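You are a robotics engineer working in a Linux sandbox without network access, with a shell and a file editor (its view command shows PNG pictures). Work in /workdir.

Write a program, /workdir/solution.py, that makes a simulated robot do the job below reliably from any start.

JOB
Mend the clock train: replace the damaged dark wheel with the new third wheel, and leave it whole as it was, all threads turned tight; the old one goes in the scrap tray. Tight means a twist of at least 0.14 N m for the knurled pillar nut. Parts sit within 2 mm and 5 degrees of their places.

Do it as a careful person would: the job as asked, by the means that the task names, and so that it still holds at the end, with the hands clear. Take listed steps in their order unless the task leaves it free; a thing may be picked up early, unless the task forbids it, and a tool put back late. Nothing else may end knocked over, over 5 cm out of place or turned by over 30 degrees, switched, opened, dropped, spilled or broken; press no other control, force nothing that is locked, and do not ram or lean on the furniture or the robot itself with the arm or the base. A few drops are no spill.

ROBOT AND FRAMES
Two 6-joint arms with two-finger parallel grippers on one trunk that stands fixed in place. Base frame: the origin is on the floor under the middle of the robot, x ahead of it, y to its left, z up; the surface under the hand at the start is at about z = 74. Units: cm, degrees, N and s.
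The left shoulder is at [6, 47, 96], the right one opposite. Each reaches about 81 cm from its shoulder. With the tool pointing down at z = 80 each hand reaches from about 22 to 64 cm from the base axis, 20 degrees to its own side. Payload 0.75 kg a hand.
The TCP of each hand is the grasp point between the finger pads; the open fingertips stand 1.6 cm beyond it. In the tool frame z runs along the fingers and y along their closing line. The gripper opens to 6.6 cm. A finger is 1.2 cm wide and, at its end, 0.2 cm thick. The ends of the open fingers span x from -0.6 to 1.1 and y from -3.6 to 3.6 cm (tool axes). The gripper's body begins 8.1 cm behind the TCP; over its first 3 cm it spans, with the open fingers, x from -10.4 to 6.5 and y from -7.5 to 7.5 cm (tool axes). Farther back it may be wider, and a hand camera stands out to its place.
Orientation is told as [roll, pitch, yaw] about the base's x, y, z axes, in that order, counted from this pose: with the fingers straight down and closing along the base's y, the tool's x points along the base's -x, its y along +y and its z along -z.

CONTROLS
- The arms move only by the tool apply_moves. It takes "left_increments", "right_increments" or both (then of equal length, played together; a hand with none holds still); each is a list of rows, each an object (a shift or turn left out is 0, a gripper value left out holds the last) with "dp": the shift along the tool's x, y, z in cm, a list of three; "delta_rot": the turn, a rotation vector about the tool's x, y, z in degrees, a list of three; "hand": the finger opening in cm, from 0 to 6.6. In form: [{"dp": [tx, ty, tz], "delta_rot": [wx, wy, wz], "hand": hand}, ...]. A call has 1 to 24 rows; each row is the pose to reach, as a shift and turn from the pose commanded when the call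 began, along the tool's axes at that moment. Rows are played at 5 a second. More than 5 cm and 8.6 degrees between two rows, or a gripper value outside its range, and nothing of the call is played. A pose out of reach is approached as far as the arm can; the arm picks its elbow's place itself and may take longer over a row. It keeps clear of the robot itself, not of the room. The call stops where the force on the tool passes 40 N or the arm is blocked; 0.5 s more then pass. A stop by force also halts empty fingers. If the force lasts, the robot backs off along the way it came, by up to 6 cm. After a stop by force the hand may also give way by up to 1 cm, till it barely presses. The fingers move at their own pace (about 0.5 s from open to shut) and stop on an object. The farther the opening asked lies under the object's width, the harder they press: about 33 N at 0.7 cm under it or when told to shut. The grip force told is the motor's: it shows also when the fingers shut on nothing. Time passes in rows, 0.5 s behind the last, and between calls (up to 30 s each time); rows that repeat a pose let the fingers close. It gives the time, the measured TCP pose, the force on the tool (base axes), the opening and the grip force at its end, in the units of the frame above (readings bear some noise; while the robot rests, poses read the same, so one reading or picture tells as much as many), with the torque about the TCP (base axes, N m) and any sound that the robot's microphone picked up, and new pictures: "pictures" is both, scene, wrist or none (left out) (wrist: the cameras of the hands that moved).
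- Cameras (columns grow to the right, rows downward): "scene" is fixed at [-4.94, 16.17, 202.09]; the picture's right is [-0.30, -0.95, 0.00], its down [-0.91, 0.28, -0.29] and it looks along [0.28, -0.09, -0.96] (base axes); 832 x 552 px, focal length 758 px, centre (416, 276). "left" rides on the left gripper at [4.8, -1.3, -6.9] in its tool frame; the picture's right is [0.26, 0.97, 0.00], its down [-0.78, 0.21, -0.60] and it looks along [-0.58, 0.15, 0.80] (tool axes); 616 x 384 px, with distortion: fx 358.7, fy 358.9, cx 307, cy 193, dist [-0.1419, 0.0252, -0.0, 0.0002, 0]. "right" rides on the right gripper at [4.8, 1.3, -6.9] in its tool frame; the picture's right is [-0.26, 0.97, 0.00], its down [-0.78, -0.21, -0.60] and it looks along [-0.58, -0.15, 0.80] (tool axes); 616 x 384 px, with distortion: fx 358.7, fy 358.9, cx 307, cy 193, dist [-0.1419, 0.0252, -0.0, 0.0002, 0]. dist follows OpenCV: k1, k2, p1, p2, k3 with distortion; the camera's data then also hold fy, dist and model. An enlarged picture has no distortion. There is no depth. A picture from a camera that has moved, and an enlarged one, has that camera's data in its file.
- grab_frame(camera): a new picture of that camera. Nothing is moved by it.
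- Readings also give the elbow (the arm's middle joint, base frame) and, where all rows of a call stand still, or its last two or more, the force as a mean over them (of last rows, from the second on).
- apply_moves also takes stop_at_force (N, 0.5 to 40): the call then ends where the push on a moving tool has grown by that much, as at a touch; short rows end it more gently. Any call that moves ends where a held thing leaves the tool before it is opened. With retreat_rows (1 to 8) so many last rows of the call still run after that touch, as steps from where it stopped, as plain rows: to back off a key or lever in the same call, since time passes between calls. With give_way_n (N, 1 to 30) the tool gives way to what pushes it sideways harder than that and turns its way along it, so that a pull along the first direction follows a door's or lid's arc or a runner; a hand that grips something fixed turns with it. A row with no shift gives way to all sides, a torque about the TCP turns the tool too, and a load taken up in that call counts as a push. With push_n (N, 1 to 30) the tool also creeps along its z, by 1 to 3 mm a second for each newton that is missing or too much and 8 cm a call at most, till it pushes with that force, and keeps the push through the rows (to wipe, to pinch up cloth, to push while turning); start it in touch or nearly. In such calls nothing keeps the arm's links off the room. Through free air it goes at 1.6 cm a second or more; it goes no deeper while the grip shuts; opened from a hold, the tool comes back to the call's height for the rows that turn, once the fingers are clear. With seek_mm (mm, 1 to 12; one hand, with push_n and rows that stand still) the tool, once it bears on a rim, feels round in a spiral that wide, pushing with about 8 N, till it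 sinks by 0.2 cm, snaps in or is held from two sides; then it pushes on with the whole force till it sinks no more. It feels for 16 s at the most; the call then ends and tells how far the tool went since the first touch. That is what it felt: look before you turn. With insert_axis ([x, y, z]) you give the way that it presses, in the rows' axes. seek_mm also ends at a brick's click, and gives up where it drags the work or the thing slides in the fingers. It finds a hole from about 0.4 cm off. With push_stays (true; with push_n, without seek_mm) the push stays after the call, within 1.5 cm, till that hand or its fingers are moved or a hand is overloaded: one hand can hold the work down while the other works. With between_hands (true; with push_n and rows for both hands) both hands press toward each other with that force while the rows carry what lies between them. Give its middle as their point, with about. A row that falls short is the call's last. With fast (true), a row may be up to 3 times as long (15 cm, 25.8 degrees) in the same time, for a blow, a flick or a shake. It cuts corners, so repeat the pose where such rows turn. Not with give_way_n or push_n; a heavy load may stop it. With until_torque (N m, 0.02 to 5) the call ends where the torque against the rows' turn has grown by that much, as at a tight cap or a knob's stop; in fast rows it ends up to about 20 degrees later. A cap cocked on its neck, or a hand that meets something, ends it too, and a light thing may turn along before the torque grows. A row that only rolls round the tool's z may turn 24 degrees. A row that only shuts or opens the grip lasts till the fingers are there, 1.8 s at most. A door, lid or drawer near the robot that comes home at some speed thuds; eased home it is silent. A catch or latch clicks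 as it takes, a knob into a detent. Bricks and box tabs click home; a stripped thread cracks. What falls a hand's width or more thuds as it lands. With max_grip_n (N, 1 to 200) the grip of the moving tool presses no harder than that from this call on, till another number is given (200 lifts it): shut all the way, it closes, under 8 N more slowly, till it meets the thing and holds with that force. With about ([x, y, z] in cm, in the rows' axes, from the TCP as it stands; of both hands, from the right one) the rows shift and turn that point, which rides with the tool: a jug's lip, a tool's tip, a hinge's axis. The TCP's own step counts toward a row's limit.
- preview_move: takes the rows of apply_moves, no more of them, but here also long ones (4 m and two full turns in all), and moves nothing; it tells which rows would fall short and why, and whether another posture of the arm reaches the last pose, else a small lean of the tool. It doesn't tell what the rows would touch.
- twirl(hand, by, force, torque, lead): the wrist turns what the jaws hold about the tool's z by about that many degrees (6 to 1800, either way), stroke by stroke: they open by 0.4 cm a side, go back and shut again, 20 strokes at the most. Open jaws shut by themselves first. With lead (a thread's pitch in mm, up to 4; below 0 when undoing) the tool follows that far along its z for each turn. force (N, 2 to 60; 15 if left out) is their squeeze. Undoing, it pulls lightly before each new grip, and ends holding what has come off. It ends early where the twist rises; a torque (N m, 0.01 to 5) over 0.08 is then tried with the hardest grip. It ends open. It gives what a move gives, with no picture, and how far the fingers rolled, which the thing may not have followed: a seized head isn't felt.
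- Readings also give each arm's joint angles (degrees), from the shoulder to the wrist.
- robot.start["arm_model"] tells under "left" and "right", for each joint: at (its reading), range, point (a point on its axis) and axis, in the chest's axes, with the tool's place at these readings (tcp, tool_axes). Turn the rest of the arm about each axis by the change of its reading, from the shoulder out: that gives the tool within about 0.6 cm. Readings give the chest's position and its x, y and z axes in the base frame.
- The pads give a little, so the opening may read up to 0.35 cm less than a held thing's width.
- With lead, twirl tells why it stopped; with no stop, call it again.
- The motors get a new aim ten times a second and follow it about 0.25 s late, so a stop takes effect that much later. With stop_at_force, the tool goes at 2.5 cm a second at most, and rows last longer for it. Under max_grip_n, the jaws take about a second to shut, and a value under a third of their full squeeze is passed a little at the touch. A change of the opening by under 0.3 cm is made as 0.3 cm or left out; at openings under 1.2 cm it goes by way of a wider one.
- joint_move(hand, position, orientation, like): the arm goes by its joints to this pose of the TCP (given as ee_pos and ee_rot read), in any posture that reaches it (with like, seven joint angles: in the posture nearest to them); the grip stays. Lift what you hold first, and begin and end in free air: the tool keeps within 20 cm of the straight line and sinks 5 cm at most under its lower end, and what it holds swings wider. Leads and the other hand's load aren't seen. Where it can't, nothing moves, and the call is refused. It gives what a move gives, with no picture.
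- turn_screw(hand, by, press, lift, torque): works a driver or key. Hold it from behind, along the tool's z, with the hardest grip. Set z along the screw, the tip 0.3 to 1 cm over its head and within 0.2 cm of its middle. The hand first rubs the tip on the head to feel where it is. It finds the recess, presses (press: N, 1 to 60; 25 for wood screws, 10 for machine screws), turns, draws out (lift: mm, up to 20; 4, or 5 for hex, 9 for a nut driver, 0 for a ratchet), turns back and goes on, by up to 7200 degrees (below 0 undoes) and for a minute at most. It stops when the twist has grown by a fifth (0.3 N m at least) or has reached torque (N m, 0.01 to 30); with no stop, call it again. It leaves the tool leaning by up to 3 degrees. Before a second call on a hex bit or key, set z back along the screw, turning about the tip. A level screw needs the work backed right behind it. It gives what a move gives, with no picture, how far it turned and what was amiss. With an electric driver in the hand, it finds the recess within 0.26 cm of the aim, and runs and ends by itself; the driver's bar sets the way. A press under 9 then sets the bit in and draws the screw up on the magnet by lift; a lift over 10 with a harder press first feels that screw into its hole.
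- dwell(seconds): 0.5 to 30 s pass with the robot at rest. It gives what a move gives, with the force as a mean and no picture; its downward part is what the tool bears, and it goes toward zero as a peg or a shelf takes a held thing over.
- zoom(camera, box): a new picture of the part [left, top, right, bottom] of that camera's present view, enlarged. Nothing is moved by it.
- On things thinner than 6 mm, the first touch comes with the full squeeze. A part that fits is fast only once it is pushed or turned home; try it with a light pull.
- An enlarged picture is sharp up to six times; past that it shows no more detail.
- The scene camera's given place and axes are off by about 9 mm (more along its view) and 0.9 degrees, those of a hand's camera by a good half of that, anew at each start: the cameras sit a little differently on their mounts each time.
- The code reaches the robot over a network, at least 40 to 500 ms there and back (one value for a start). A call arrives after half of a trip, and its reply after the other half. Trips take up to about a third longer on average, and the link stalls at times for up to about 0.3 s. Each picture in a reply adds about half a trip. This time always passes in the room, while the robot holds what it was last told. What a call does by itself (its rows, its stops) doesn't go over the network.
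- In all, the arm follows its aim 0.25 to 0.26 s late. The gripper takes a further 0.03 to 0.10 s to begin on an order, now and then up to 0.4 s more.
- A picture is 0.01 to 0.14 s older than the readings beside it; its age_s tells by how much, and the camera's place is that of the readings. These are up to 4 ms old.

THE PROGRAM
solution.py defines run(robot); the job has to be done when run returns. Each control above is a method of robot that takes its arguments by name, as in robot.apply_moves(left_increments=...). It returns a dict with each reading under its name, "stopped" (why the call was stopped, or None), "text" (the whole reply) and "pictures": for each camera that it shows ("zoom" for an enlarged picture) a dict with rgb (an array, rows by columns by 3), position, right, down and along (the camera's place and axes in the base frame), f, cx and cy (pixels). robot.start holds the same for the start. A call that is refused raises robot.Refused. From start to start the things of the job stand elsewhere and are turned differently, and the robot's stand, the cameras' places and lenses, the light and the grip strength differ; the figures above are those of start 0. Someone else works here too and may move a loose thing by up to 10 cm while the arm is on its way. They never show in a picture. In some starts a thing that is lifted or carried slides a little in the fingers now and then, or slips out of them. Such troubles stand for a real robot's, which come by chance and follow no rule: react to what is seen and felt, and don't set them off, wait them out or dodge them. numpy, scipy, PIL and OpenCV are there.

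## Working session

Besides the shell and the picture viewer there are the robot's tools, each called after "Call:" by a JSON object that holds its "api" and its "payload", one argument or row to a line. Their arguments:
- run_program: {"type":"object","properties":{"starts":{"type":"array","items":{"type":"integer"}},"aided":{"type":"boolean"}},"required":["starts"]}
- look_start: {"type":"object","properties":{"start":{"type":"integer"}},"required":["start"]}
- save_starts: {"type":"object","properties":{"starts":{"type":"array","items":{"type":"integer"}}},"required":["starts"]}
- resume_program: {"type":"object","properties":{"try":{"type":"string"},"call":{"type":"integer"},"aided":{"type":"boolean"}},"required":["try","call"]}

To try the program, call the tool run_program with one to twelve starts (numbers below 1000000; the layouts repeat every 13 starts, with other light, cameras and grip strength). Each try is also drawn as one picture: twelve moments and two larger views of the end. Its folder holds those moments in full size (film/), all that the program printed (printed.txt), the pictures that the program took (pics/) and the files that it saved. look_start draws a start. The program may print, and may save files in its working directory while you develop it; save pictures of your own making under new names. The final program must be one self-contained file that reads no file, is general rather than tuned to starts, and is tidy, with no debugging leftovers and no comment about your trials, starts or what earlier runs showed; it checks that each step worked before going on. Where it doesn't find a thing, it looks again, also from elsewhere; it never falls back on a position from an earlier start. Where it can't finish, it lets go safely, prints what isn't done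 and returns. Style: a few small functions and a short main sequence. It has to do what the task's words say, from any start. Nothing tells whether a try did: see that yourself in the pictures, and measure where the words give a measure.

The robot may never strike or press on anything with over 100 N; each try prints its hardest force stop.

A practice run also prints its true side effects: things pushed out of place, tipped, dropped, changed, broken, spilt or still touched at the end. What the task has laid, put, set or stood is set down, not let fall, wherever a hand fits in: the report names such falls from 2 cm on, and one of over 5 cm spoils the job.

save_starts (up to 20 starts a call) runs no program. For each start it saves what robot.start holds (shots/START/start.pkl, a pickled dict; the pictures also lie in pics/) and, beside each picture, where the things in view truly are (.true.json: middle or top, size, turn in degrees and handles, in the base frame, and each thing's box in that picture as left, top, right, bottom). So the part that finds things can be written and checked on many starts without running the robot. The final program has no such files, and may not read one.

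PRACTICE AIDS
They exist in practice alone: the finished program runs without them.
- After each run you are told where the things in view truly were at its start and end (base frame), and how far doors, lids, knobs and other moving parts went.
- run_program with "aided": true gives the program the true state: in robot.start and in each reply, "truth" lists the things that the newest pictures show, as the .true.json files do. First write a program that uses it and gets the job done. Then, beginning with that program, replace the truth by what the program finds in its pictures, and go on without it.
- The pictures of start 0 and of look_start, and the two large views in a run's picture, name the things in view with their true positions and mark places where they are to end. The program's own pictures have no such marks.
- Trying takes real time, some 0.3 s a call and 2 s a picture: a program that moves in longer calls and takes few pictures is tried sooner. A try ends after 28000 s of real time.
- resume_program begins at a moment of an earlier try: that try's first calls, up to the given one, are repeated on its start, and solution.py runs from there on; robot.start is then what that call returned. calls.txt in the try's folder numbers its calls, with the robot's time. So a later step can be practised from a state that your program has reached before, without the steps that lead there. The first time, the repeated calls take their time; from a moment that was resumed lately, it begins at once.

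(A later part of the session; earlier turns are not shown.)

Call:
{"api": "run_program", "payload": {
  "starts": [176,177,178,179,180,181,182,183,184,185,186,187],
  "aided": true
}}

```text
start 176: the program ran to its end; ended at 1593 s after 792 calls; force stops 0; side effects: none; picture: runs/062_start176/film.png
truly, at the start (base frame, cm): spring barrel middle [50.7, -10.8, 78.9], turned -135.0 degrees; centre wheel middle [48.1, -13.5, 78.9], turned -135.0 degrees; third wheel middle [42.4, -2.4, 75.7], turned -130.0 degrees; escape wheel middle [43.8, -17.8, 78.9], turned -135.0 degrees; train bridge middle [47.7, -13.8, 81.8], turned -135.0 degrees; knurled pillar nut middle [53.9, -7.6, 82.7], turned -135.0 degrees; knurled pillar nut middle [41.6, -19.9, 82.7], turned -135.0 degrees; damaged dark wheel middle [45.8, -15.8, 78.9], turned -135.0 degrees; scrap top [36.9, -27.3, 74.4], turned 47.0 degrees; scrap tray middle [36.9, -27.3, 75.2], turned 47.0 degrees; wheel block middle [59.4, 1.4, 75.0], turned -135.0 degrees
truly, at the end (base frame, cm): spring barrel middle [50.7, -10.8, 78.9], turned -135.0 degrees; centre wheel middle [48.1, -13.5, 78.9], turned -125.0 degrees; third wheel middle [45.8, -15.8, 78.9], turned -11.0 degrees; escape wheel middle [43.8, -17.7, 78.9], turned 177.0 degrees; train bridge middle [47.8, -13.8, 81.8], turned -135.0 degrees; knurled pillar nut middle [53.9, -7.6, 82.7], turned -113.0 degrees; knurled pillar nut middle [41.6, -19.9, 82.7], turned -113.0 degrees; damaged dark wheel middle [36.7, -27.4, 76.1], turned 162.0 degrees; scrap top [36.9, -27.3, 74.4], turned 47.0 degrees; scrap tray middle [36.9, -27.3, 75.2], turned 47.0 degrees

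start 177: the program ran to its end; ended at 929 s after 480 calls; force stops 0; side effects: none; picture: runs/062_start177/film.png
truly, at the start (base frame, cm): spring barrel middle [50.7, -10.8, 78.9], turned -135.0 degrees; centre wheel middle [48.1, -13.5, 78.9], turned -135.0 degrees; third wheel middle [32.9, -16.9, 75.7], turned -64.0 degrees; escape wheel middle [43.8, -17.8, 78.9], turned -135.0 degrees; train bridge middle [47.7, -13.8, 81.8], turned -135.0 degrees; knurled pillar nut middle [53.9, -7.6, 82.7], turned -135.0 degrees; knurled pillar nut middle [41.6, -19.9, 82.7], turned -135.0 degrees; damaged dark wheel middle [45.8, -15.8, 78.9], turned -135.0 degrees; scrap top [31.1, -26.2, 74.4], turned -135.0 degrees; scrap tray middle [31.1, -26.2, 75.2], turned -135.0 degrees; leaflet middle [59.1, -30.3, 87.3], turned -133.0 degrees; wheel block middle [59.4, 1.4, 75.0], turned -135.0 degrees
truly, at the end (base frame, cm): spring barrel middle [50.7, -10.8, 78.9], turned -135.0 degrees; centre wheel middle [48.1, -13.5, 78.9], turned -135.0 degrees; third wheel middle [45.8, -15.8, 78.9], turned 148.0 degrees; escape wheel middle [43.8, -17.8, 78.9], turned -180.0 degrees; train bridge middle [47.8, -13.8, 81.8], turned -135.0 degrees; knurled pillar nut middle [53.9, -7.6, 82.7], turned -146.0 degrees; knurled pillar nut middle [41.6, -19.9, 82.7], turned -81.0 degrees; damaged dark wheel middle [29.0, -27.6, 76.1], turned -126.0 degrees; scrap top [31.1, -26.2, 74.4], turned -135.0 degrees; leaflet middle [59.1, -30.3, 87.3], turned -133.0 degrees; scrap tray middle [31.1, -26.2, 75.2], turned -135.0 degrees

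start 178: the program ran to its end; ended at 1067 s after 572 calls; force stops 0; side effects: none; picture: runs/062_start178/film.png
truly, at the start (base frame, cm): spring barrel middle [50.7, -10.8, 78.9], turned -135.0 degrees; centre wheel middle [48.1, -13.5, 78.9], turned -135.0 degrees; third wheel middle [38.3, -9.0, 75.7], turned -97.0 degrees; escape wheel middle [43.8, -17.8, 78.9], turned -135.0 degrees; train bridge middle [47.7, -13.8, 81.8], turned -135.0 degrees; knurled pillar nut middle [53.9, -7.6, 82.7], turned -135.0 degrees; knurled pillar nut middle [41.6, -19.9, 82.7], turned -135.0 degrees; damaged dark wheel middle [45.8, -15.8, 78.9], turned -135.0 degrees; scrap top [36.3, -27.9, 74.4], turned 133.0 degrees; scrap tray middle [36.3, -27.9, 75.2], turned 133.0 degrees; wheel block middle [59.4, 1.4, 75.0], turned -135.0 degrees
truly, at the end (base frame, cm): spring barrel middle [50.7, -10.8, 78.9], turned -135.0 degrees; centre wheel middle [48.1, -13.5, 78.9], turned -135.0 degrees; third wheel middle [45.8, -15.7, 78.9], turned 93.0 degrees; escape wheel middle [43.8, -17.8, 78.9], turned 168.0 degrees; train bridge middle [47.7, -13.8, 81.8], turned -135.0 degrees; knurled pillar nut middle [53.9, -7.6, 82.7], turned -159.0 degrees; knurled pillar nut middle [41.6, -19.9, 82.7], turned -101.0 degrees; damaged dark wheel middle [36.1, -28.0, 76.1], turned 23.0 degrees; scrap top [36.3, -27.9, 74.4], turned 133.0 degrees; scrap tray middle [36.3, -27.9, 75.2], turned 133.0 degrees
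Trying again: the damaged wheel slipped out of the fingers.
 Trying again: the new wheel slipped out of the fingers.

start 179: the program ran to its end; ended at 1296 s after 673 calls; force stops 0; side effects: none; picture: runs/062_start179/film.png
truly, at the start (base frame, cm): spring barrel middle [54.2, -7.3, 78.9], turned -135.0 degrees; centre wheel middle [51.6, -9.9, 78.9], turned -135.0 degrees; third wheel middle [51.5, 0.7, 75.8], turned 143.0 degrees; escape wheel middle [47.3, -14.2, 78.9], turned -135.0 degrees; train bridge middle [51.3, -10.3, 81.8], turned -135.0 degrees; knurled pillar nut middle [57.4, -4.1, 82.7], turned -135.0 degrees; knurled pillar nut middle [45.1, -16.4, 82.7], turned -135.0 degrees; damaged dark wheel middle [49.3, -12.2, 78.9], turned -135.0 degrees; scrap top [34.6, -22.6, 74.4], turned -135.0 degrees; scrap tray middle [34.6, -22.6, 75.2], turned -135.0 degrees; wheel block middle [62.9, 4.9, 75.0], turned -135.0 degrees; leaflet middle [70.8, -20.6, 87.3], turned -127.0 degrees
truly, at the end (base frame, cm): spring barrel middle [54.2, -7.3, 78.9], turned -135.0 degrees; centre wheel middle [51.6, -9.9, 78.9], turned -135.0 degrees; third wheel middle [49.3, -12.2, 78.9], turned 94.0 degrees; escape wheel middle [47.3, -14.2, 78.9], turned 165.0 degrees; train bridge middle [51.3, -10.3, 81.8], turned -135.0 degrees; knurled pillar nut middle [57.4, -4.1, 82.7], turned -137.0 degrees; knurled pillar nut middle [45.1, -16.4, 82.7], turned -54.0 degrees; damaged dark wheel middle [34.7, -22.6, 76.1], turned -90.0 degrees; scrap top [34.6, -22.6, 74.4], turned -135.0 degrees; scrap tray middle [34.6, -22.6, 75.2], turned -135.0 degrees
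Trying again: the second pillar nut slipped out of the fingers.
 Trying again: the train bridge slipped out of the fingers.

start 180: the program ran to its end; ended at 1651 s after 764 calls; force stops 0; side effects: none; picture: runs/062_start180/film.png
truly, at the start (base frame, cm): spring barrel middle [38.5, 8.2, 78.9], turned -90.0 degrees; centre wheel middle [38.5, 4.5, 78.9], turned -90.0 degrees; third wheel middle [43.9, 7.3, 76.9], turned 176.0 degrees; escape wheel middle [38.5, -1.6, 78.9], turned -90.0 degrees; train bridge middle [38.5, 4.0, 81.8], turned -90.0 degrees; knurled pillar nut middle [38.5, 12.7, 82.7], turned -90.0 degrees; knurled pillar nut middle [38.5, -4.7, 82.7], turned -90.0 degrees; damaged dark wheel middle [38.5, 1.2, 78.9], turned -90.0 degrees; scrap top [35.5, -16.5, 74.4], turned -90.0 degrees; scrap tray middle [35.5, -16.5, 75.2], turned -90.0 degrees; wheel block middle [36.0, 23.0, 75.0], turned -90.0 degrees; leaflet middle [62.0, 15.7, 87.3], turned -85.0 degrees
truly, at the end (base frame, cm): spring barrel middle [38.5, 8.2, 78.9], turned -90.0 degrees; centre wheel middle [38.5, 4.5, 78.9], turned -83.0 degrees; third wheel middle [38.5, 1.2, 78.9], turned 26.0 degrees; escape wheel middle [38.5, -1.6, 78.9], turned -72.0 degrees; train bridge middle [38.5, 4.0, 81.8], turned -90.0 degrees; knurled pillar nut middle [38.5, 12.7, 82.7], turned -3.0 degrees; knurled pillar nut middle [38.5, -4.7, 82.7], turned -41.0 degrees; damaged dark wheel middle [35.4, -16.5, 76.1], turned -131.0 degrees; wheel block middle [36.0, 23.0, 75.0], turned -90.0 degrees; leaflet middle [62.0, 15.7, 87.3], turned -85.0 degrees
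truly, parts that move: light switch rocker turns from -7 (shut) to 7 (open) degrees: 7 at the start, 7 to 7 on the way, 7 at the end
Trying again: the fingers missed the new wheel.
 Trying again: the fingers missed the new wheel.

start 181: the program ran to its end; ended at 1201 s after 576 calls; force stops 0; side effects: none; picture: runs/062_start181/film.png
truly, at the start (base frame, cm): spring barrel middle [38.5, 8.2, 78.9], turned -90.0 degrees; centre wheel middle [38.5, 4.5, 78.9], turned -90.0 degrees; third wheel middle [48.9, 17.0, 75.7], turned 48.0 degrees; escape wheel middle [38.5, -1.6, 78.9], turned -90.0 degrees; train bridge middle [38.5, 4.0, 81.8], turned -90.0 degrees; knurled pillar nut middle [38.5, 12.7, 82.7], turned -90.0 degrees; knurled pillar nut middle [38.5, -4.7, 82.7], turned -90.0 degrees; damaged dark wheel middle [38.5, 1.2, 78.9], turned -90.0 degrees; scrap top [35.5, -16.5, 74.4], turned -90.0 degrees; scrap tray middle [35.5, -16.5, 75.2], turned -90.0 degrees; wheel block middle [36.0, 23.0, 75.0], turned -90.0 degrees; leaflet middle [65.9, 5.2, 87.3], turned -97.0 degrees; sweep hand middle [25.5, 43.5, 76.1], turned -90.0 degrees
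truly, at the end (base frame, cm): spring barrel middle [38.5, 8.2, 78.9], turned -90.0 degrees; centre wheel middle [38.5, 4.5, 78.9], turned -90.0 degrees; third wheel middle [38.5, 1.2, 78.9], turned 57.0 degrees; escape wheel middle [38.5, -1.6, 78.9], turned -60.0 degrees; train bridge middle [38.5, 4.0, 81.8], turned -90.0 degrees; knurled pillar nut middle [38.5, 12.7, 82.7], turned -28.0 degrees; knurled pillar nut middle [38.5, -4.7, 82.7], turned 0.0 degrees; damaged dark wheel middle [35.5, -16.2, 76.1], turned -131.0 degrees; scrap top [35.5, -16.5, 74.4], turned -90.0 degrees; glazed clock bezel middle [42.0, 54.5, 74.7], turned -90.0 degrees; long clock hand middle [25.9, 49.0, 76.0], turned -90.0 degrees; hour stud middle [27.9, 59.8, 76.1], turned -90.0 degrees; sweep hand middle [25.5, 43.5, 76.1], turned -90.0 degrees; short clock hand middle [25.0, 54.5, 76.0], turned -90.0 degrees; hands board middle [25.7, 53.0, 75.0], turned -90.0 degrees; hour stud middle [23.5, 59.8, 76.1], turned -90.0 degrees

start 182: the program ran to its end; ended at 952 s after 550 calls; force stops 0; side effects: none; picture: runs/062_start182/film.png
truly, at the start (base frame, cm): spring barrel middle [38.5, 8.2, 78.9], turned -90.0 degrees; centre wheel middle [38.5, 4.5, 78.9], turned -90.0 degrees; third wheel middle [30.8, 16.9, 75.7], turned 88.0 degrees; escape wheel middle [38.5, -1.6, 78.9], turned -90.0 degrees; train bridge middle [38.5, 4.0, 81.8], turned -90.0 degrees; knurled pillar nut middle [38.5, 12.7, 82.7], turned -90.0 degrees; knurled pillar nut middle [38.5, -4.7, 82.7], turned -90.0 degrees; damaged dark wheel middle [38.5, 1.2, 78.9], turned -90.0 degrees; scrap top [35.5, -16.5, 74.4], turned -90.0 degrees; scrap tray middle [35.5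, -16.5, 75.2], turned -90.0 degrees; wheel block middle [36.0, 23.0, 75.0], turned -90.0 degrees; leaflet middle [60.8, 6.8, 87.3], turned -101.0 degrees; sweep hand middle [25.5, 43.5, 76.1], turned -90.0 degrees
truly, at the end (base frame, cm): spring barrel middle [38.5, 8.2, 78.9], turned -90.0 degrees; centre wheel middle [38.5, 4.5, 78.9], turned -120.0 degrees; third wheel middle [38.5, 1.3, 78.9], turned -116.0 degrees; escape wheel middle [38.5, -1.6, 78.9], turned 165.0 degrees; train bridge middle [38.5, 4.0, 81.8], turned -90.0 degrees; knurled pillar nut middle [38.5, 12.7, 82.7], turned 76.0 degrees; knurled pillar nut middle [38.5, -4.7, 82.7], turned -59.0 degrees; damaged dark wheel middle [35.8, -16.2, 76.1], turned 169.0 degrees; scrap top [35.5, -16.5, 74.4], turned -90.0 degrees; glazed clock bezel middle [42.0, 54.5, 74.7], turned -90.0 degrees; long clock hand middle [25.9, 49.0, 76.0], turned -90.0 degrees; sweep hand middle [25.5, 43.5, 76.1], turned -90.0 degrees; hour stud middle [27.9, 59.8, 76.1], turned -90.0 degrees; short clock hand middle [25.0, 54.5, 76.0], turned -90.0 degrees; hands board middle [25.7, 53.0, 75.0], turned -90.0 degrees; hour stud middle [23.5, 59.8, 76.1], turned -90.0 degrees

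start 183: the program ran to its end; ended at 911 s after 497 calls; force stops 0; side effects: none; picture: runs/062_start183/film.png
truly, at the start (base frame, cm): spring barrel middle [38.5, 8.2, 78.9], turned -90.0 degrees; centre wheel middle [38.5, 4.5, 78.9], turned -90.0 degrees; third wheel middle [46.3, -2.5, 75.8], turned 167.0 degrees; escape wheel middle [38.5, -1.6, 78.9], turned -90.0 degrees; train bridge middle [38.5, 4.0, 81.8], turned -90.0 degrees; knurled pillar nut middle [38.5, 12.7, 82.7], turned -90.0 degrees; knurled pillar nut middle [38.5, -4.7, 82.7], turned -90.0 degrees; damaged dark wheel middle [38.5, 1.2, 78.9], turned -90.0 degrees; scrap top [35.5, -16.5, 74.4], turned -90.0 degrees; scrap tray middle [35.5, -16.5, 75.2], turned -90.0 degrees; wheel block middle [36.0, 23.0, 75.0], turned -90.0 degrees; leaflet middle [68.1, 7.6, 87.3], turned -86.0 degrees; sweep hand middle [25.5, 43.5, 76.1], turned -90.0 degrees
truly, at the end (base frame, cm): spring barrel middle [38.5, 8.2, 78.9], turned -90.0 degrees; centre wheel middle [38.5, 4.5, 78.9], turned -90.0 degrees; third wheel middle [38.5, 1.3, 78.9], turned -79.0 degrees; escape wheel middle [38.5, -1.6, 78.9], turned -104.0 degrees; train bridge middle [38.5, 4.0, 81.8], turned -90.0 degrees; knurled pillar nut middle [38.5, 12.7, 82.7], turned -90.0 degrees; knurled pillar nut middle [38.5, -4.7, 82.7], turned -46.0 degrees; damaged dark wheel middle [35.5, -16.3, 76.1], turned -129.0 degrees; scrap top [35.5, -16.5, 74.4], turned -90.0 degrees; glazed clock bezel middle [42.0, 54.5, 74.7], turned -90.0 degrees; long clock hand middle [25.9, 49.0, 76.0], turned -90.0 degrees; sweep hand middle [25.5, 43.5, 76.1], turned -90.0 degrees; short clock hand middle [25.0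, 54.5, 76.0], turned -90.0 degrees; hands board middle [25.7, 53.0, 75.0], turned -90.0 degrees; wheel block middle [36.0, 23.0, 75.0], turned -90.0 degrees; leaflet middle [66.4, 73.5, 87.3], turned -90.0 degrees

start 184: the program ran to its end; ended at 1911 s after 1049 calls; force stops 0; side effects: ct third on the floor; picture: runs/062_start184/film.png
truly, at the start (base frame, cm): spring barrel middle [54.2, -7.3, 78.9], turned -135.0 degrees; centre wheel middle [51.6, -9.9, 78.9], turned -135.0 degrees; third wheel middle [50.6, 18.2, 75.7], turned 56.0 degrees; escape wheel middle [47.3, -14.2, 78.9], turned -135.0 degrees; train bridge middle [51.3, -10.3, 81.8], turned -135.0 degrees; knurled pillar nut middle [57.4, -4.1, 82.7], turned -135.0 degrees; knurled pillar nut middle [45.1, -16.4, 82.7], turned -135.0 degrees; damaged dark wheel middle [49.3, -12.2, 78.9], turned -135.0 degrees; scrap top [34.6, -22.6, 74.4], turned -135.0 degrees; scrap tray middle [34.6, -22.6, 75.2], turned -135.0 degrees; leaflet middle [72.5, -24.0, 87.3], turned -151.0 degrees; wheel block middle [55.6, 10.5, 75.0], turned -129.0 degrees
truly, at the end (base frame, cm): spring barrel middle [54.2, -7.3, 78.9], turned -135.0 degrees; centre wheel middle [51.6, -9.9, 78.9], turned -135.0 degrees; escape wheel middle [25.4, -16.7, 75.2], turned -138.0 degrees; train bridge middle [40.5, -6.1, 74.2], turned -150.0 degrees; knurled pillar nut middle [43.3, 0.0, 74.7], turned -143.0 degrees; knurled pillar nut middle [28.4, -12.2, 74.7], turned -46.0 degrees; damaged dark wheel middle [34.8, -22.5, 76.1], turned -91.0 degrees; scrap top [34.6, -22.6, 74.4], turned -135.0 degrees; scrap tray middle [34.6, -22.6, 75.2], turned -135.0 degrees; sweep hand middle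 [70.0, 26.9, 76.1], turned -135.0 degrees
Trying again: the damaged wheel slipped out of the fingers.
 Trying again: the new wheel slipped out of the fingers.
 Trying again: the fingers missed the new wheel.
 Trying again: the fingers missed the new wheel.
 Trying again: the fingers missed the new wheel.
 Trying again: the fingers missed the new wheel.
 Trying again: the fingers missed the new wheel.
 Trying again: the fingers missed the new wheel.
 Trying again: the fingers missed the new wheel.
 Trying again: the new wheel lies out of reach.
 Stopped: a step fails again and again. Not done: fit the new wheel, fit the escape wheel, fit the train bridge, fit the second pillar nut, fit the fir

start 185: the program ran to its end; ended at 1166 s after 609 calls; force stops 0; side effects: none; picture: runs/062_start185/film.png
truly, at the start (base frame, cm): spring barrel middle [54.2, -7.3, 78.9], turned -135.0 degrees; centre wheel middle [51.6, -9.9, 78.9], turned -135.0 degrees; third wheel middle [49.4, 7.2, 75.7], turned -51.0 degrees; escape wheel middle [47.3, -14.2, 78.9], turned -135.0 degrees; train bridge middle [51.3, -10.3, 81.8], turned -135.0 degrees; knurled pillar nut middle [57.4, -4.1, 82.7], turned -135.0 degrees; knurled pillar nut middle [45.1, -16.4, 82.7], turned -135.0 degrees; damaged dark wheel middle [49.3, -12.2, 78.9], turned -135.0 degrees; scrap top [34.6, -22.6, 74.4], turned -135.0 degrees; scrap tray middle [34.6, -22.6, 75.2], turned -135.0 degrees; wheel block middle [62.9, 4.9, 75.0], turned -135.0 degrees; leaflet middle [69.9, -27.8, 87.3], turned -116.0 degrees
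truly, at the end (base frame, cm): spring barrel middle [54.2, -7.3, 78.9], turned -135.0 degrees; centre wheel middle [51.6, -9.9, 78.9], turned -135.0 degrees; third wheel middle [49.3, -12.2, 78.9], turned -23.0 degrees; escape wheel middle [47.3, -14.2, 78.9], turned -4.0 degrees; train bridge middle [51.3, -10.3, 81.8], turned -135.0 degrees; knurled pillar nut middle [57.4, -4.1, 82.7], turned -115.0 degrees; knurled pillar nut middle [45.1, -16.4, 82.7], turned -113.0 degrees; damaged dark wheel middle [39.6, -23.8, 76.5], turned -109.0 degrees; scrap top [34.8, -23.1, 74.4], turned -133.0 degrees; scrap tray middle [34.8, -23.1, 75.2], turned -133.0 degrees; leaflet middle [69.9, -27.8, 87.3], turned -116.0 degrees
Trying again: the second pillar nut slipped out of the fingers.
 Trying again: the train bridge slipped out of the fingers.

start 186: the program ran to its end; ended at 920 s after 488 calls; force stops 0; side effects: none; picture: runs/062_start186/film.png
truly, at the start (base frame, cm): spring barrel middle [38.5, 8.2, 78.9], turned -90.0 degrees; centre wheel middle [38.5, 4.5, 78.9], turned -90.0 degrees; third wheel middle [28.4, 9.8, 75.7], turned 100.0 degrees; escape wheel middle [38.5, -1.6, 78.9], turned -90.0 degrees; train bridge middle [38.5, 4.0, 81.8], turned -90.0 degrees; knurled pillar nut middle [38.5, 12.7, 82.7], turned -90.0 degrees; knurled pillar nut middle [38.5, -4.7, 82.7], turned -90.0 degrees; damaged dark wheel middle [38.5, 1.2, 78.9], turned -90.0 degrees; scrap top [42.8, -13.3, 74.4], turned -91.0 degrees; scrap tray middle [42.8, -13.3, 75.2], turned -91.0 degrees; wheel block middle [36.0, 23.0, 75.0], turned -90.0 degrees; leaflet middle [66.9, 10.4, 87.3], turned -98.0 degrees; sweep hand middle [25.5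, 43.5, 76.1], turned -90.0 degrees
truly, at the end (base frame, cm): spring barrel middle [38.5, 8.2, 78.9], turned -90.0 degrees; centre wheel middle [38.5, 4.5, 78.9], turned -90.0 degrees; third wheel middle [38.5, 1.3, 78.9], turned 25.0 degrees; escape wheel middle [38.5, -1.6, 78.9], turned -29.0 degrees; train bridge middle [38.5, 4.0, 81.8], turned -90.0 degrees; knurled pillar nut middle [38.5, 12.7, 82.7], turned -27.0 degrees; knurled pillar nut middle [38.5, -4.7, 82.7], turned -49.0 degrees; damaged dark wheel middle [42.9, -13.5, 76.1], turned -152.0 degrees; scrap top [42.8, -13.3, 74.4], turned -91.0 degrees; glazed clock bezel middle [42.0, 54.5, 74.7], turned -90.0 degrees; long clock hand middle [25.9, 49.0, 76.0], turned -90.0 degrees; hour stud middle [27.9, 59.8, 76.1], turned -90.0 degrees; sweep hand middle [25.5, 43.5, 76.1], turned -90.0 degrees; short clock hand middle [25.0, 54.5, 76.0], turned -90.0 degrees; hands board middle [25.7, 53.0, 75.0], turned -90.0 degrees; hour stud middle [23.5, 59.8, 76.1], turned -90.0 degrees
Trying again: the train bridge slipped out of the fingers.

start 187: the program ran to its end; ended at 1165 s after 629 calls; force stops 0; side effects: none; picture: runs/062_start187/film.png
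truly, at the start (base frame, cm): spring barrel middle [38.5, -1.8, 78.9], turned -90.0 degrees; centre wheel middle [38.5, -5.5, 78.9], turned -90.0 degrees; third wheel middle [33.7, 23.4, 75.7], turned 78.0 degrees; escape wheel middle [38.5, -11.6, 78.9], turned -90.0 degrees; train bridge middle [38.5, -6.0, 81.8], turned -90.0 degrees; knurled pillar nut middle [38.5, 2.7, 82.7], turned -90.0 degrees; knurled pillar nut middle [38.5, -14.7, 82.7], turned -90.0 degrees; damaged dark wheel middle [38.5, -8.7, 78.9], turned -90.0 degrees; scrap top [35.5, -26.5, 74.4], turned -90.0 degrees; wheel block middle [36.0, 13.0, 75.0], turned -90.0 degrees; scrap tray middle [35.5, -26.5, 75.2], turned -90.0 degrees; sweep hand middle [25.5, 33.5, 76.1], turned -90.0 degrees; leaflet middle [65.5, -8.2, 87.3], turned -99.0 degrees; long clock hand middle [25.8, 39.0, 76.0], turned -90.0 degrees; hands board middle [25.7, 43.0, 75.0], turned -90.0 degrees; short clock hand middle [24.9, 44.5, 76.0], turned -90.0 degrees
truly, at the end (base frame, cm): spring barrel middle [38.5, -1.8, 78.9], turned -90.0 degrees; centre wheel middle [38.5, -5.5, 78.9], turned -90.0 degrees; third wheel middle [38.5, -8.8, 78.9], turned -10.0 degrees; escape wheel middle [38.5, -11.6, 78.9], turned 41.0 degrees; train bridge middle [38.5, -6.0, 81.8], turned -90.0 degrees; knurled pillar nut middle [38.5, 2.7, 82.7], turned -52.0 degrees; knurled pillar nut middle [38.5, -14.7, 82.7], turned -139.0 degrees; damaged dark wheel middle [35.3, -26.3, 76.1], turned -126.0 degrees; scrap top [35.5, -26.5, 74.4], turned -90.0 degrees; glazed clock bezel middle [42.0, 44.5, 74.7], turned -90.0 degrees; hour stud middle [27.9, 49.8, 76.1], turned -90.0 degrees; wooden clock case middle [42.8, 63.5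, 75.1], turned -90.0 degrees; short clock hand middle [24.9, 44.5, 76.0], turned -90.0 degrees; hour stud middle [23.5, 49.8, 76.1], turned -90.0 degrees; leaflet middle [66.3, 63.5, 87.3], turned -90.0 degrees; long clock hand middle [25.8, 39.0, 76.0], turned -90.0 degrees
Trying again: the fingers missed the escape wheel.
```

```bash
cd /workdir; cat dev/sum.py | head -30; python3 dev/sum.py 62 | cut -c1-220 | head -80
```

```text
"""Short summary of a batch: python3 dev/sum.py RUN"""
import sys,glob,re
for d in sorted(glob.glob(f'/workdir/runs/{int(sys.argv[1]):03d}_start*')):
    out=[]; L=open(d+'/log.txt').read().split('\n')
    for l in L:
        if l.startswith('== '): w=l.split(); out.append(f'\n  [{w[1][:4]} {w[2]} {float(w[-2]):.0f} {w[-1]}]' if w[2]=='first' and 'take' in w[1] or w[2]=='new' else f'[{w[1][:4]} {w[2]} {float(w[-2]):.0f}]')
        elif 'PECK' in l: out.append('p'+re.search(r'rise (\S+)',l)[1])
        elif l.startswith('   touch'): out.append('seek'+re.sub(r'\s+',' ',l.split('end ')[1].split(' stopped')[0]))
        elif 'gauge False' in l: out.append('g!')
        elif 'sight' in l and 'False' in l: out.append('s!')
        elif 'spot' in l and 'False' in l: out.append('o!')
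        elif 'tighten' in l: out.append('T' if 'True' in l else 'T!')
        elif l.startswith('   pull'): out.append('off' if 'True' in l else 'held')
        elif l.startswith(' STRAIGHTEN'): out.append('STR:'+l.split()[1][:3]+l.split()[3])
        elif l.startswith(' DRAG'): out.append('DRAG:'+l.split()[1][:3])
        elif l.startswith(' LODGED'): out.append('LODGED'+('-' if 'None' in l else '+'))
        elif l.startswith(('FORCED','FOCUS')): out.append('#'+l+'#')
        elif 'heard' in l: out.append('<'+l.split('heard: ')[1].split('|')[0].strip()+'>')
        elif l.startswith(('Trying','Stopped','CRASH')): out.append('**'+l[:110]+'**')
    print(d.split('/')[-1],*out)
062_start176 #FOCUS 176 centre# 
  [take first 32 10:10] held off s! [take second 225] off [take train 332] [take escape 374] s! s! s! [scra damaged 423] o! 
  [fit new 471 10:21] g! p0.23 #FORCED centre# 
  [take new 534 10:23] [fit centre 643] g! p0.70 g! p0.85 g! p0.81 g! p0.72 g! p0.67 g! p0.64 g! p0.63 g! p0.62 g! p0.60 g! p0.57 [fit centre 870] g! p0.25 
  [fit new 922 10:33] g! p0.77 g! p0.07 [fit escape 998] s! s! g! p0.59 g! p0.57 g! p0.58 g! p0.01 
  [g new 1094 10:36] STR:new7.1 [fit train 1121] p0.05 [fit second 1172] seek[-0.02 -0.03 0.51] dt 11.3 held T! T [fit first 1333] s! seek[-0.03 0.01 0.45] dt 19.5 held T
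062_start177 #FOCUS 177 flip# 
  [take first 25 10:09] off [take second 183] off [take train 280] #FORCED flip# [turn train 306] [take escape 351] s! s! s! [scra damaged 390] 
  [fit new 427 10:21] g! p0.66 g! p0.10 [fit escape 510] s! s! g! p0.05 [fit train 551] s! s! p1.35 p1.37 p1.44 p0.07 [fit second 615] seek[-0.04 -0.05 0.5 ] dt 18.5 held T [fit first 744] seek[-0.15 0.03 0.59] dt 11.2 h
062_start178 #FOCUS 178 wheel slips# 
  [take first 25 10:09] s! held off [take second 209] off g! [take train 304] [take escape 338] s! s! s! [scra damaged 376] **Trying again: the damaged wheel slipped out of the fingers.** [scra damaged 407] s! s! 
  [fit new 450 10:21] **Trying again: the new wheel slipped out of the fingers.** 
  [fit new 484 10:22] o! o! o! o! o! o! s! g! p0.77 g! p0.09 [fit escape 617] s! s! g! p-0.00 [fit train 662] p0.58 p-0.00 [fit second 720] seek[-0.06 0.04 0.62] dt 10.7 held T [fit first 840] seek[ 0.06 -0.02 0.41] dt 1
062_start179 #FOCUS 179 other slips# 
  [take first 26 10:09] s! held off [take second 337] off s! **Trying again: the second pillar nut slipped out of the fingers.** [take second 432] s! s! s! s! [take train 460] **Trying again: the train bridge slipped out
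  [fit new 713 10:27] g! p0.17 [fit escape 813] g! g! p0.02 [fit train 893] p0.14 [fit second 934] s! s! seek[-0.07 -0. 0.51] dt 18.6 held T [fit first 1068] s! seek[ 0.19 -0.08 0.44] dt 7.8 held T
062_start180 #FOCUS 180 new wheel# 
  [take first 32 10:10] off s! [take second 145] off s! [take train 271] [take escape 312] [scra damaged 363] 
  [fit new 411 10:19] #FORCED miss new wheel# g! p1.11 o! o! o! o! o! o! o! o! o! o! o! o! o! o! o! o! o! o! o! o! o! LODGED+ 
  [fit new 641 10:25] **Trying again: the fingers missed the new wheel.** o! o! o! o! o! o! o! o! o! o! o! o! o! o! o! o! o! o! o! o! o! LODGED+ 
  [take new 841 10:29] **Trying again: the fingers missed the new wheel.** o! o! o! o! o! o! o! o! o! o! o! o! [g centre 962] STR:cen9.9 
  [fit new 989 10:32] DRAG:new s! s! s! g! p0.19 [fit escape 1154] s! g! p-0.07 [g escape 1202] STR:esc3.6 [fit train 1230] p0.04 [fit second 1280] seek[-0.02 -0.03 0.45] dt 13.4 held T [fit first 1433] o! o! o! o! seek[
062_start181 #FOCUS 181 escape wheel# 
  [take first 30 10:10] off s! s! [take second 142] off s! s! [take train 257] [take escape 291] [scra damaged 342] 
  [fit new 387 10:20] s! g! p0.24 [fit escape 490] s! s! s! s! #FORCED miss escape wheel# g! p0.76 o! o! o! o! o! o! o! o! o! o! o! o! o! o! o! o! o! o! o! o! o! LODGED+ [take escape 748] [fit escape 792] s! s! g! p0.12 
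062_start182 #FOCUS 182 centre# 
  [take first 26 10:09] off s! s! s! [take second 129] off s! [take train 238] [take escape 276] s! s! s! [scra damaged 317] s! s! s! 
  [fit new 360 10:18] g! p0.64 g! p0.15 #FORCED centre# 
  [take new 445 10:21] s! s! [fit centre 509] g! p0.68 g! p0.04 
  [fit new 565 10:24] s! s! g! p0.20 [fit escape 604] s! s! s! g! g! p0.09 [fit train 648] p0.13 [fit second 684] seek[-0.05 -0. 0.51] dt 13.4 held T [fit first 817] s! s! seek[0.01 0.02 0.47] dt 12.4 held T
062_start183 #FOCUS 183 flip# 
  [take first 26 10:10] off [take second 126] off [take train 235] #FORCED flip# [turn train 265] [turn train 306] [take escape 350] s! s! s! [scra damaged 394] 
  [fit new 434 10:21] g! p0.19 [fit escape 481] s! g! s! s! s! g! p0.58 g! p0.59 g! p0.58 p0.08 [fit train 597] p0.20 [fit second 635] seek[-0.07 0.01 0.58] dt 10.5 held T [fit first 767] seek[ 0.03 -0.01 0.36] dt 17.3 h
062_start184 #FOCUS 184 wheel slips# 
  [take first 25 10:10] s! off g! [take second 227] off [take train 322] [take escape 352] s! s! s! [scra damaged 390] **Trying again: the damaged wheel slipped out of the fingers.** o! o! o! o! o! o! o! o! o! o! o! o! o
  [fit new 598 10:25] s! <thud, thud> **Trying again: the new wheel slipped out of the fingers.** o! o! o! o! o! o! o! o! o! o! o! o! o! o! o! o! o! o! o! o! o! LODGED+ 
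  [fit new 762 10:28] **Trying again: the fingers missed the new wheel.** o! o! o! o! o! o! o! o! o! o! o! o! o! o! o! o! o! o! o! o! o! LODGED+ 
  [fit new 909 10:32] **Trying again: the fingers missed the new wheel.** o! o! o! o! o! o! o! o! o! o! o! o! o! o! o! o! o! o! o! o! o! LODGED+ 
  [fit new 1060 10:35] **Trying again: the fingers missed the new wheel.** o! o! o! o! o! o! o! o! o! o! o! o! o! o! o! o! o! o! o! o! o! LODGED+ 
  [fit new 1208 10:37] **Trying again: the fingers missed the new wheel.** o! o! o! o! o! o! o! o! o! o! o! o! o! o! o! o! o! o! o! o! o! LODGED+ 
  [fit new 1359 10:40] **Trying again: the fingers missed the new wheel.** o! o! o! o! o! o! o! o! o! o! o! o! o! o! o! o! o! o! o! o! o! LODGED+ 
  [fit new 1495 10:43] **Trying again: the fingers missed the new wheel.** o! o! o! o! o! o! o! o! o! o! o! o! o! o! o! o! o! o! o! o! o! LODGED+ 
  [fit new 1642 10:46] **Trying again: the fingers missed the new wheel.** o! o! o! o! o! o! o! o! o! o! o! o! o! o! o! o! o! o! o! o! o! LODGED+ 
  [take new 1783 10:49] **Trying again: the new wheel lies out of reach.** o! o! o! o! o! o! o! o! o! o! o! o! o! o! o! o! o! o! o! o! o! LODGED+ **Stopped: a step fails again and again. Not done: fit the new wheel, fit 
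062_start185 #FOCUS 185 other slips# o! 
  [take first 29 10:10] s! off [take second 223] off **Trying again: the second pillar nut slipped out of the fingers.** [take second 326] s! [take train 358] **Trying again: the train bridge slipped out of the fingers.*
  [fit new 516 10:23] s! g! p0.68 g! p0.08 [fit escape 583] s! s! s! s! DRAG:esc s! s! s! s! s! s! s! g! p0.56 g! p0.03 [fit train 746] p0.12 [fit second 786] s! seek[-0.12 0.02 0.6 ] dt 18.8 held T [fit first 919] seek[
062_start186 #FOCUS 186 new wheel# s! s! s! 
  [take first 37 10:11] off s! s! s! [take second 134] off [take train 240] **Trying again: the train bridge slipped out of the fingers.** o! o! o! o! o! o! o! o! o! o! o! o! o! o! o! o! o! o! o! o! o! [take train 374] [
  [fit new 513 10:23] s! #FORCED miss new wheel# g! p0.76 
  [g new 556 10:24] STR:new3.9 [fit escape 577] s! s! g! p0.04 [fit train 619] p0.05 [fit second 659] seek[-0.11 0.01 0.53] dt 18.4 held T [fit first 792] s! s! seek[-0.03 0. 0.46] dt 13.5 held T
062_start187 #FOCUS 187 escape wheel# 
  [take first 26 10:10] off [take second 131] off s! s! s! [take train 232] [take escape 266] s! s! s! [scra damaged 306] 
  [fit new 344 10:19] s! s! g! p0.23 [fit escape 390] s! s! s! #FORCED miss escape wheel# g! p0.67 o! o! o! o! o! o! o! o! o! o! o! o! o! o! o! o! o! o! o! o! o! LODGED+ [take escape 589] **Trying again: the fingers miss
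```

View /workdir/runs/062_start185/film.png

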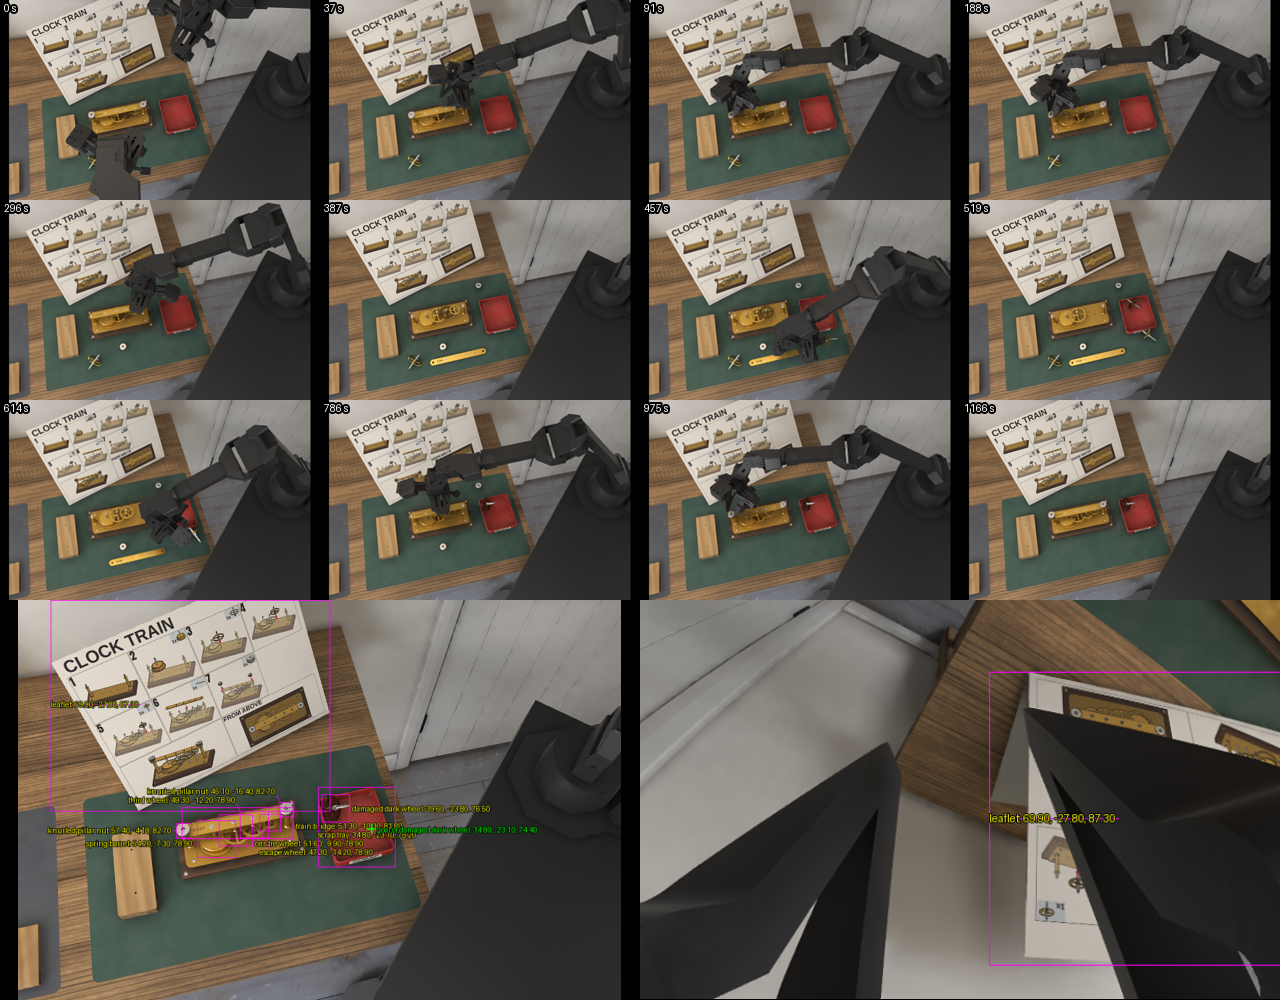

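```bash
cd /workdir && python3 dev/sum.py 62 | grep -A3 -E "start185|start187" | cut -c1-700; grep -n -A40 "== scra" runs/062_start185/log.txt | cut -c1-200 | head -70
```

```text
062_start185 #FOCUS 185 other slips# o! 
  [take first 29 10:10] s! off [take second 223] off **Trying again: the second pillar nut slipped out of the fingers.** [take second 326] s! [take train 358] **Trying again: the train bridge slipped out of the fingers.** [take train 387] [take escape 433] s! s! s! [scra damaged 475] 
  [fit new 516 10:23] s! g! p0.68 g! p0.08 [fit escape 583] s! s! s! s! DRAG:esc s! s! s! s! s! s! s! g! p0.56 g! p0.03 [fit train 746] p0.12 [fit second 786] s! seek[-0.12 0.02 0.6 ] dt 18.8 held T [fit first 919] seek[0.09 0.01 0.49] dt 8.9 held T
062_start186 #FOCUS 186 new wheel# s! s! s! 
--
062_start187 #FOCUS 187 escape wheel# 
  [take first 26 10:10] off [take second 131] off s! s! s! [take train 232] [take escape 266] s! s! s! [scra damaged 306] 
  [fit new 344 10:19] s! s! g! p0.23 [fit escape 390] s! s! s! #FORCED miss escape wheel# g! p0.67 o! o! o! o! o! o! o! o! o! o! o! o! o! o! o! o! o! o! o! o! o! LODGED+ [take escape 589] **Trying again: the fingers missed the escape wheel.** o! o! o! o! o! o! o! o! o! o! o! o! o! o! o! o! o! o! o! o! o! LODGED+ [take escape 764] s! g! s! s! [fit escape 800] s! g! p0.11 [fit train 845] p0.06 [fit second 884] s! s! seek[-0.01 0.03 0.52] dt 10.0 held T! T [fit first 1022] seek[-0.03 0.02 0.5 ] dt 18.6 held T
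175:== scrap damaged wheel t 474.9 10:22
176-  rest r spare 1.25 [ 37.44 -21.6   76.2 ] tool tilt 33 slack 11.2 cpu 0.0
177-  sight k45 r t 479.6 True [-0.01 -0.07 -0.02 -0.18  0.1  -0.12] sup 0.85 n 221 sd [0.07 0.05 0.06]
178-  sight k46 r t 482.2 True [ 0.03  0.05 -0.03  0.23 -0.06 -0.02] sup 0.99 n 173 sd [0.07 0.1  0.05]
179-  settle True [-0.05  0.01 -0.05] [ 0.06  0.27 -0.04] dt 1.0
180-  sight k47 r t 497.3 True [ 0.01 -0.01  0.06 -0.07 -0.09  0.1 ] sup 0.84 n 62 sd [0.12 0.1  0.13]
181-  gauge True [-0.02  0.02 -0.23 -0.1   0.31  0.26] at [2.26 0.02 5.39] sup 0.58 n 95 tilt 59.8 err(tool) [0.03 0.01 0.09] tilt 60
182-  rest r spare 1.25 [ 37.44 -21.6   76.2 ] tool tilt 32 slack 11.4 cpu 0.0
183-  sight k48 r t 499.6 True [-0.    0.01  0.    0.01  0.03  0.03] sup 0.88 n 66 sd [0.11 0.09 0.12]
184-  sight k49 r t 510.9 True [-0.01  0.01 -0.    0.02  0.02  0.04] sup 1.00 n 27 sd [0.1  0.09 0.11]
185-  spot k50 damaged wheel True [ 40.62 -24.04  76.26] az 10 tilt 61 sup 0.69 n 111 cpu 0.7
186-  spot k51 scrap tray True [ 37.52 -21.81  73.44] az 46 tilt 1 sup 0.86 n 183 cpu 0.2
187-  spot k52 damaged wheel True [ 40.79 -24.27  75.69] az 10 tilt 61 sup 0.71 n 107 cpu 0.7
188-CHECKPOINT scrap4 call 263 t 516.5
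189-  train k53
190-  stands centre wheel 1.1 0.95
191-== fit new wheel t 516.5 10:23
192-  sight k54 r t 525.5 True [-0.07  0.05 -0.   -0.06  0.21  0.12] sup 0.94 n 165 sd [0.07 0.06 0.09]
193-  spot k55 new wheel True [51.48  8.38 75.9 ] az -98 tilt 60 sup 0.69 n 147 cpu 0.8
194-  settle False [-0.09  0.02 -0.15] [0.12 0.21 0.28] dt 2.9
195-  sight k56 r t 537.1 False [ 0.01 -0.01 -0.    0.02 -0.05 -0.04] sup 0.00 n 0 sd [0.14 0.14 0.14]
196-  gauge True [ 0.16  0.02 -0.13 -0.27  0.4   0.18] at [3.09 0.02 5.21] sup 0.78 n 155 tilt 59.5 err(tool) [ 0.03 -0.19  0.25] tilt 59
197-CHECKPOINT held5 call 276 t 537.1
198-  sight k57 r t 542.3 True [-0.04 -0.02 -0.05  0.17  0.12 -0.16] sup 0.93 n 155 sd [0.08 0.12 0.1 ]
199-  sight k58 r t 545.2 True [ 0.    0.04 -0.01 -0.14 -0.12  0.25] sup 0.84 n 27 sd [0.14 0.1  0.12]
200-  gauge True [ 0.06  0.03 -0.06 -0.38  1.24  0.11] at [3.15 0.06 5.15] sup 0.76 n 150 tilt 1.6 err(tool) [0.09 0.03 0.2 ] tilt 0
201-  sight k59 r t 549.5 True [ 0.01  0.03 -0.06  0.04 -0.34  0.06] sup 0.69 n 93 sd [0.01 0.05 0.02]
202-  gauge False [0. 0. 0. 0. 0. 0.] at [3.15 0.06 5.15] sup 0.35 n 68 tilt 0.2 err(tool) [0.02 0.09 0.16] tilt 2
203-  settle False [ 0.03 -0.01  0.1 ] [-0.14 -0.12 -0.16] dt 5.8
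204- PECK k60 aim [-0.  0.  0.] is [-0.25  0.11  0.68] rise 0.68 err(tool) [ 0.01 -0.04  0.09] tilt 2
205-  sight k61 r t 565.1 True [-0.02 -0.02  0.04 -0.03 -0.04 -0.07] sup 0.72 n 93 sd [0.01 0.05 0.03]
206-  gauge False [0. 0. 0. 0. 0. 0.] at [3.15 0.06 5.15] sup 0.39 n 76 tilt 0.3 err(tool) [0.05 0.05 0.12] tilt 1
207-  settle True [0.   0.03 0.03] [ 0.13 -0.03 -0.16] dt 1.9
208- PECK k62 aim [ 0.03 -0.07  0.08] is [ 0.02 -0.09  0.16] rise 0.08 err(tool) [0.07 0.   0.14] tilt 1
209-  left k63 [('esc', 71), ('dam', 59)]
210-CHECKPOINT fit5 call 308 t 577.9
211-  stands new wheel 1.1 0.95
212-  train k64
213-  stands centre wheel 1.1 0.95
214-== fit escape wheel t 582.6 10:24
215-  rest r spare 0 [ 30.   -13.    75.24] tool tilt 10 slack 13.9 cpu 0.1
```

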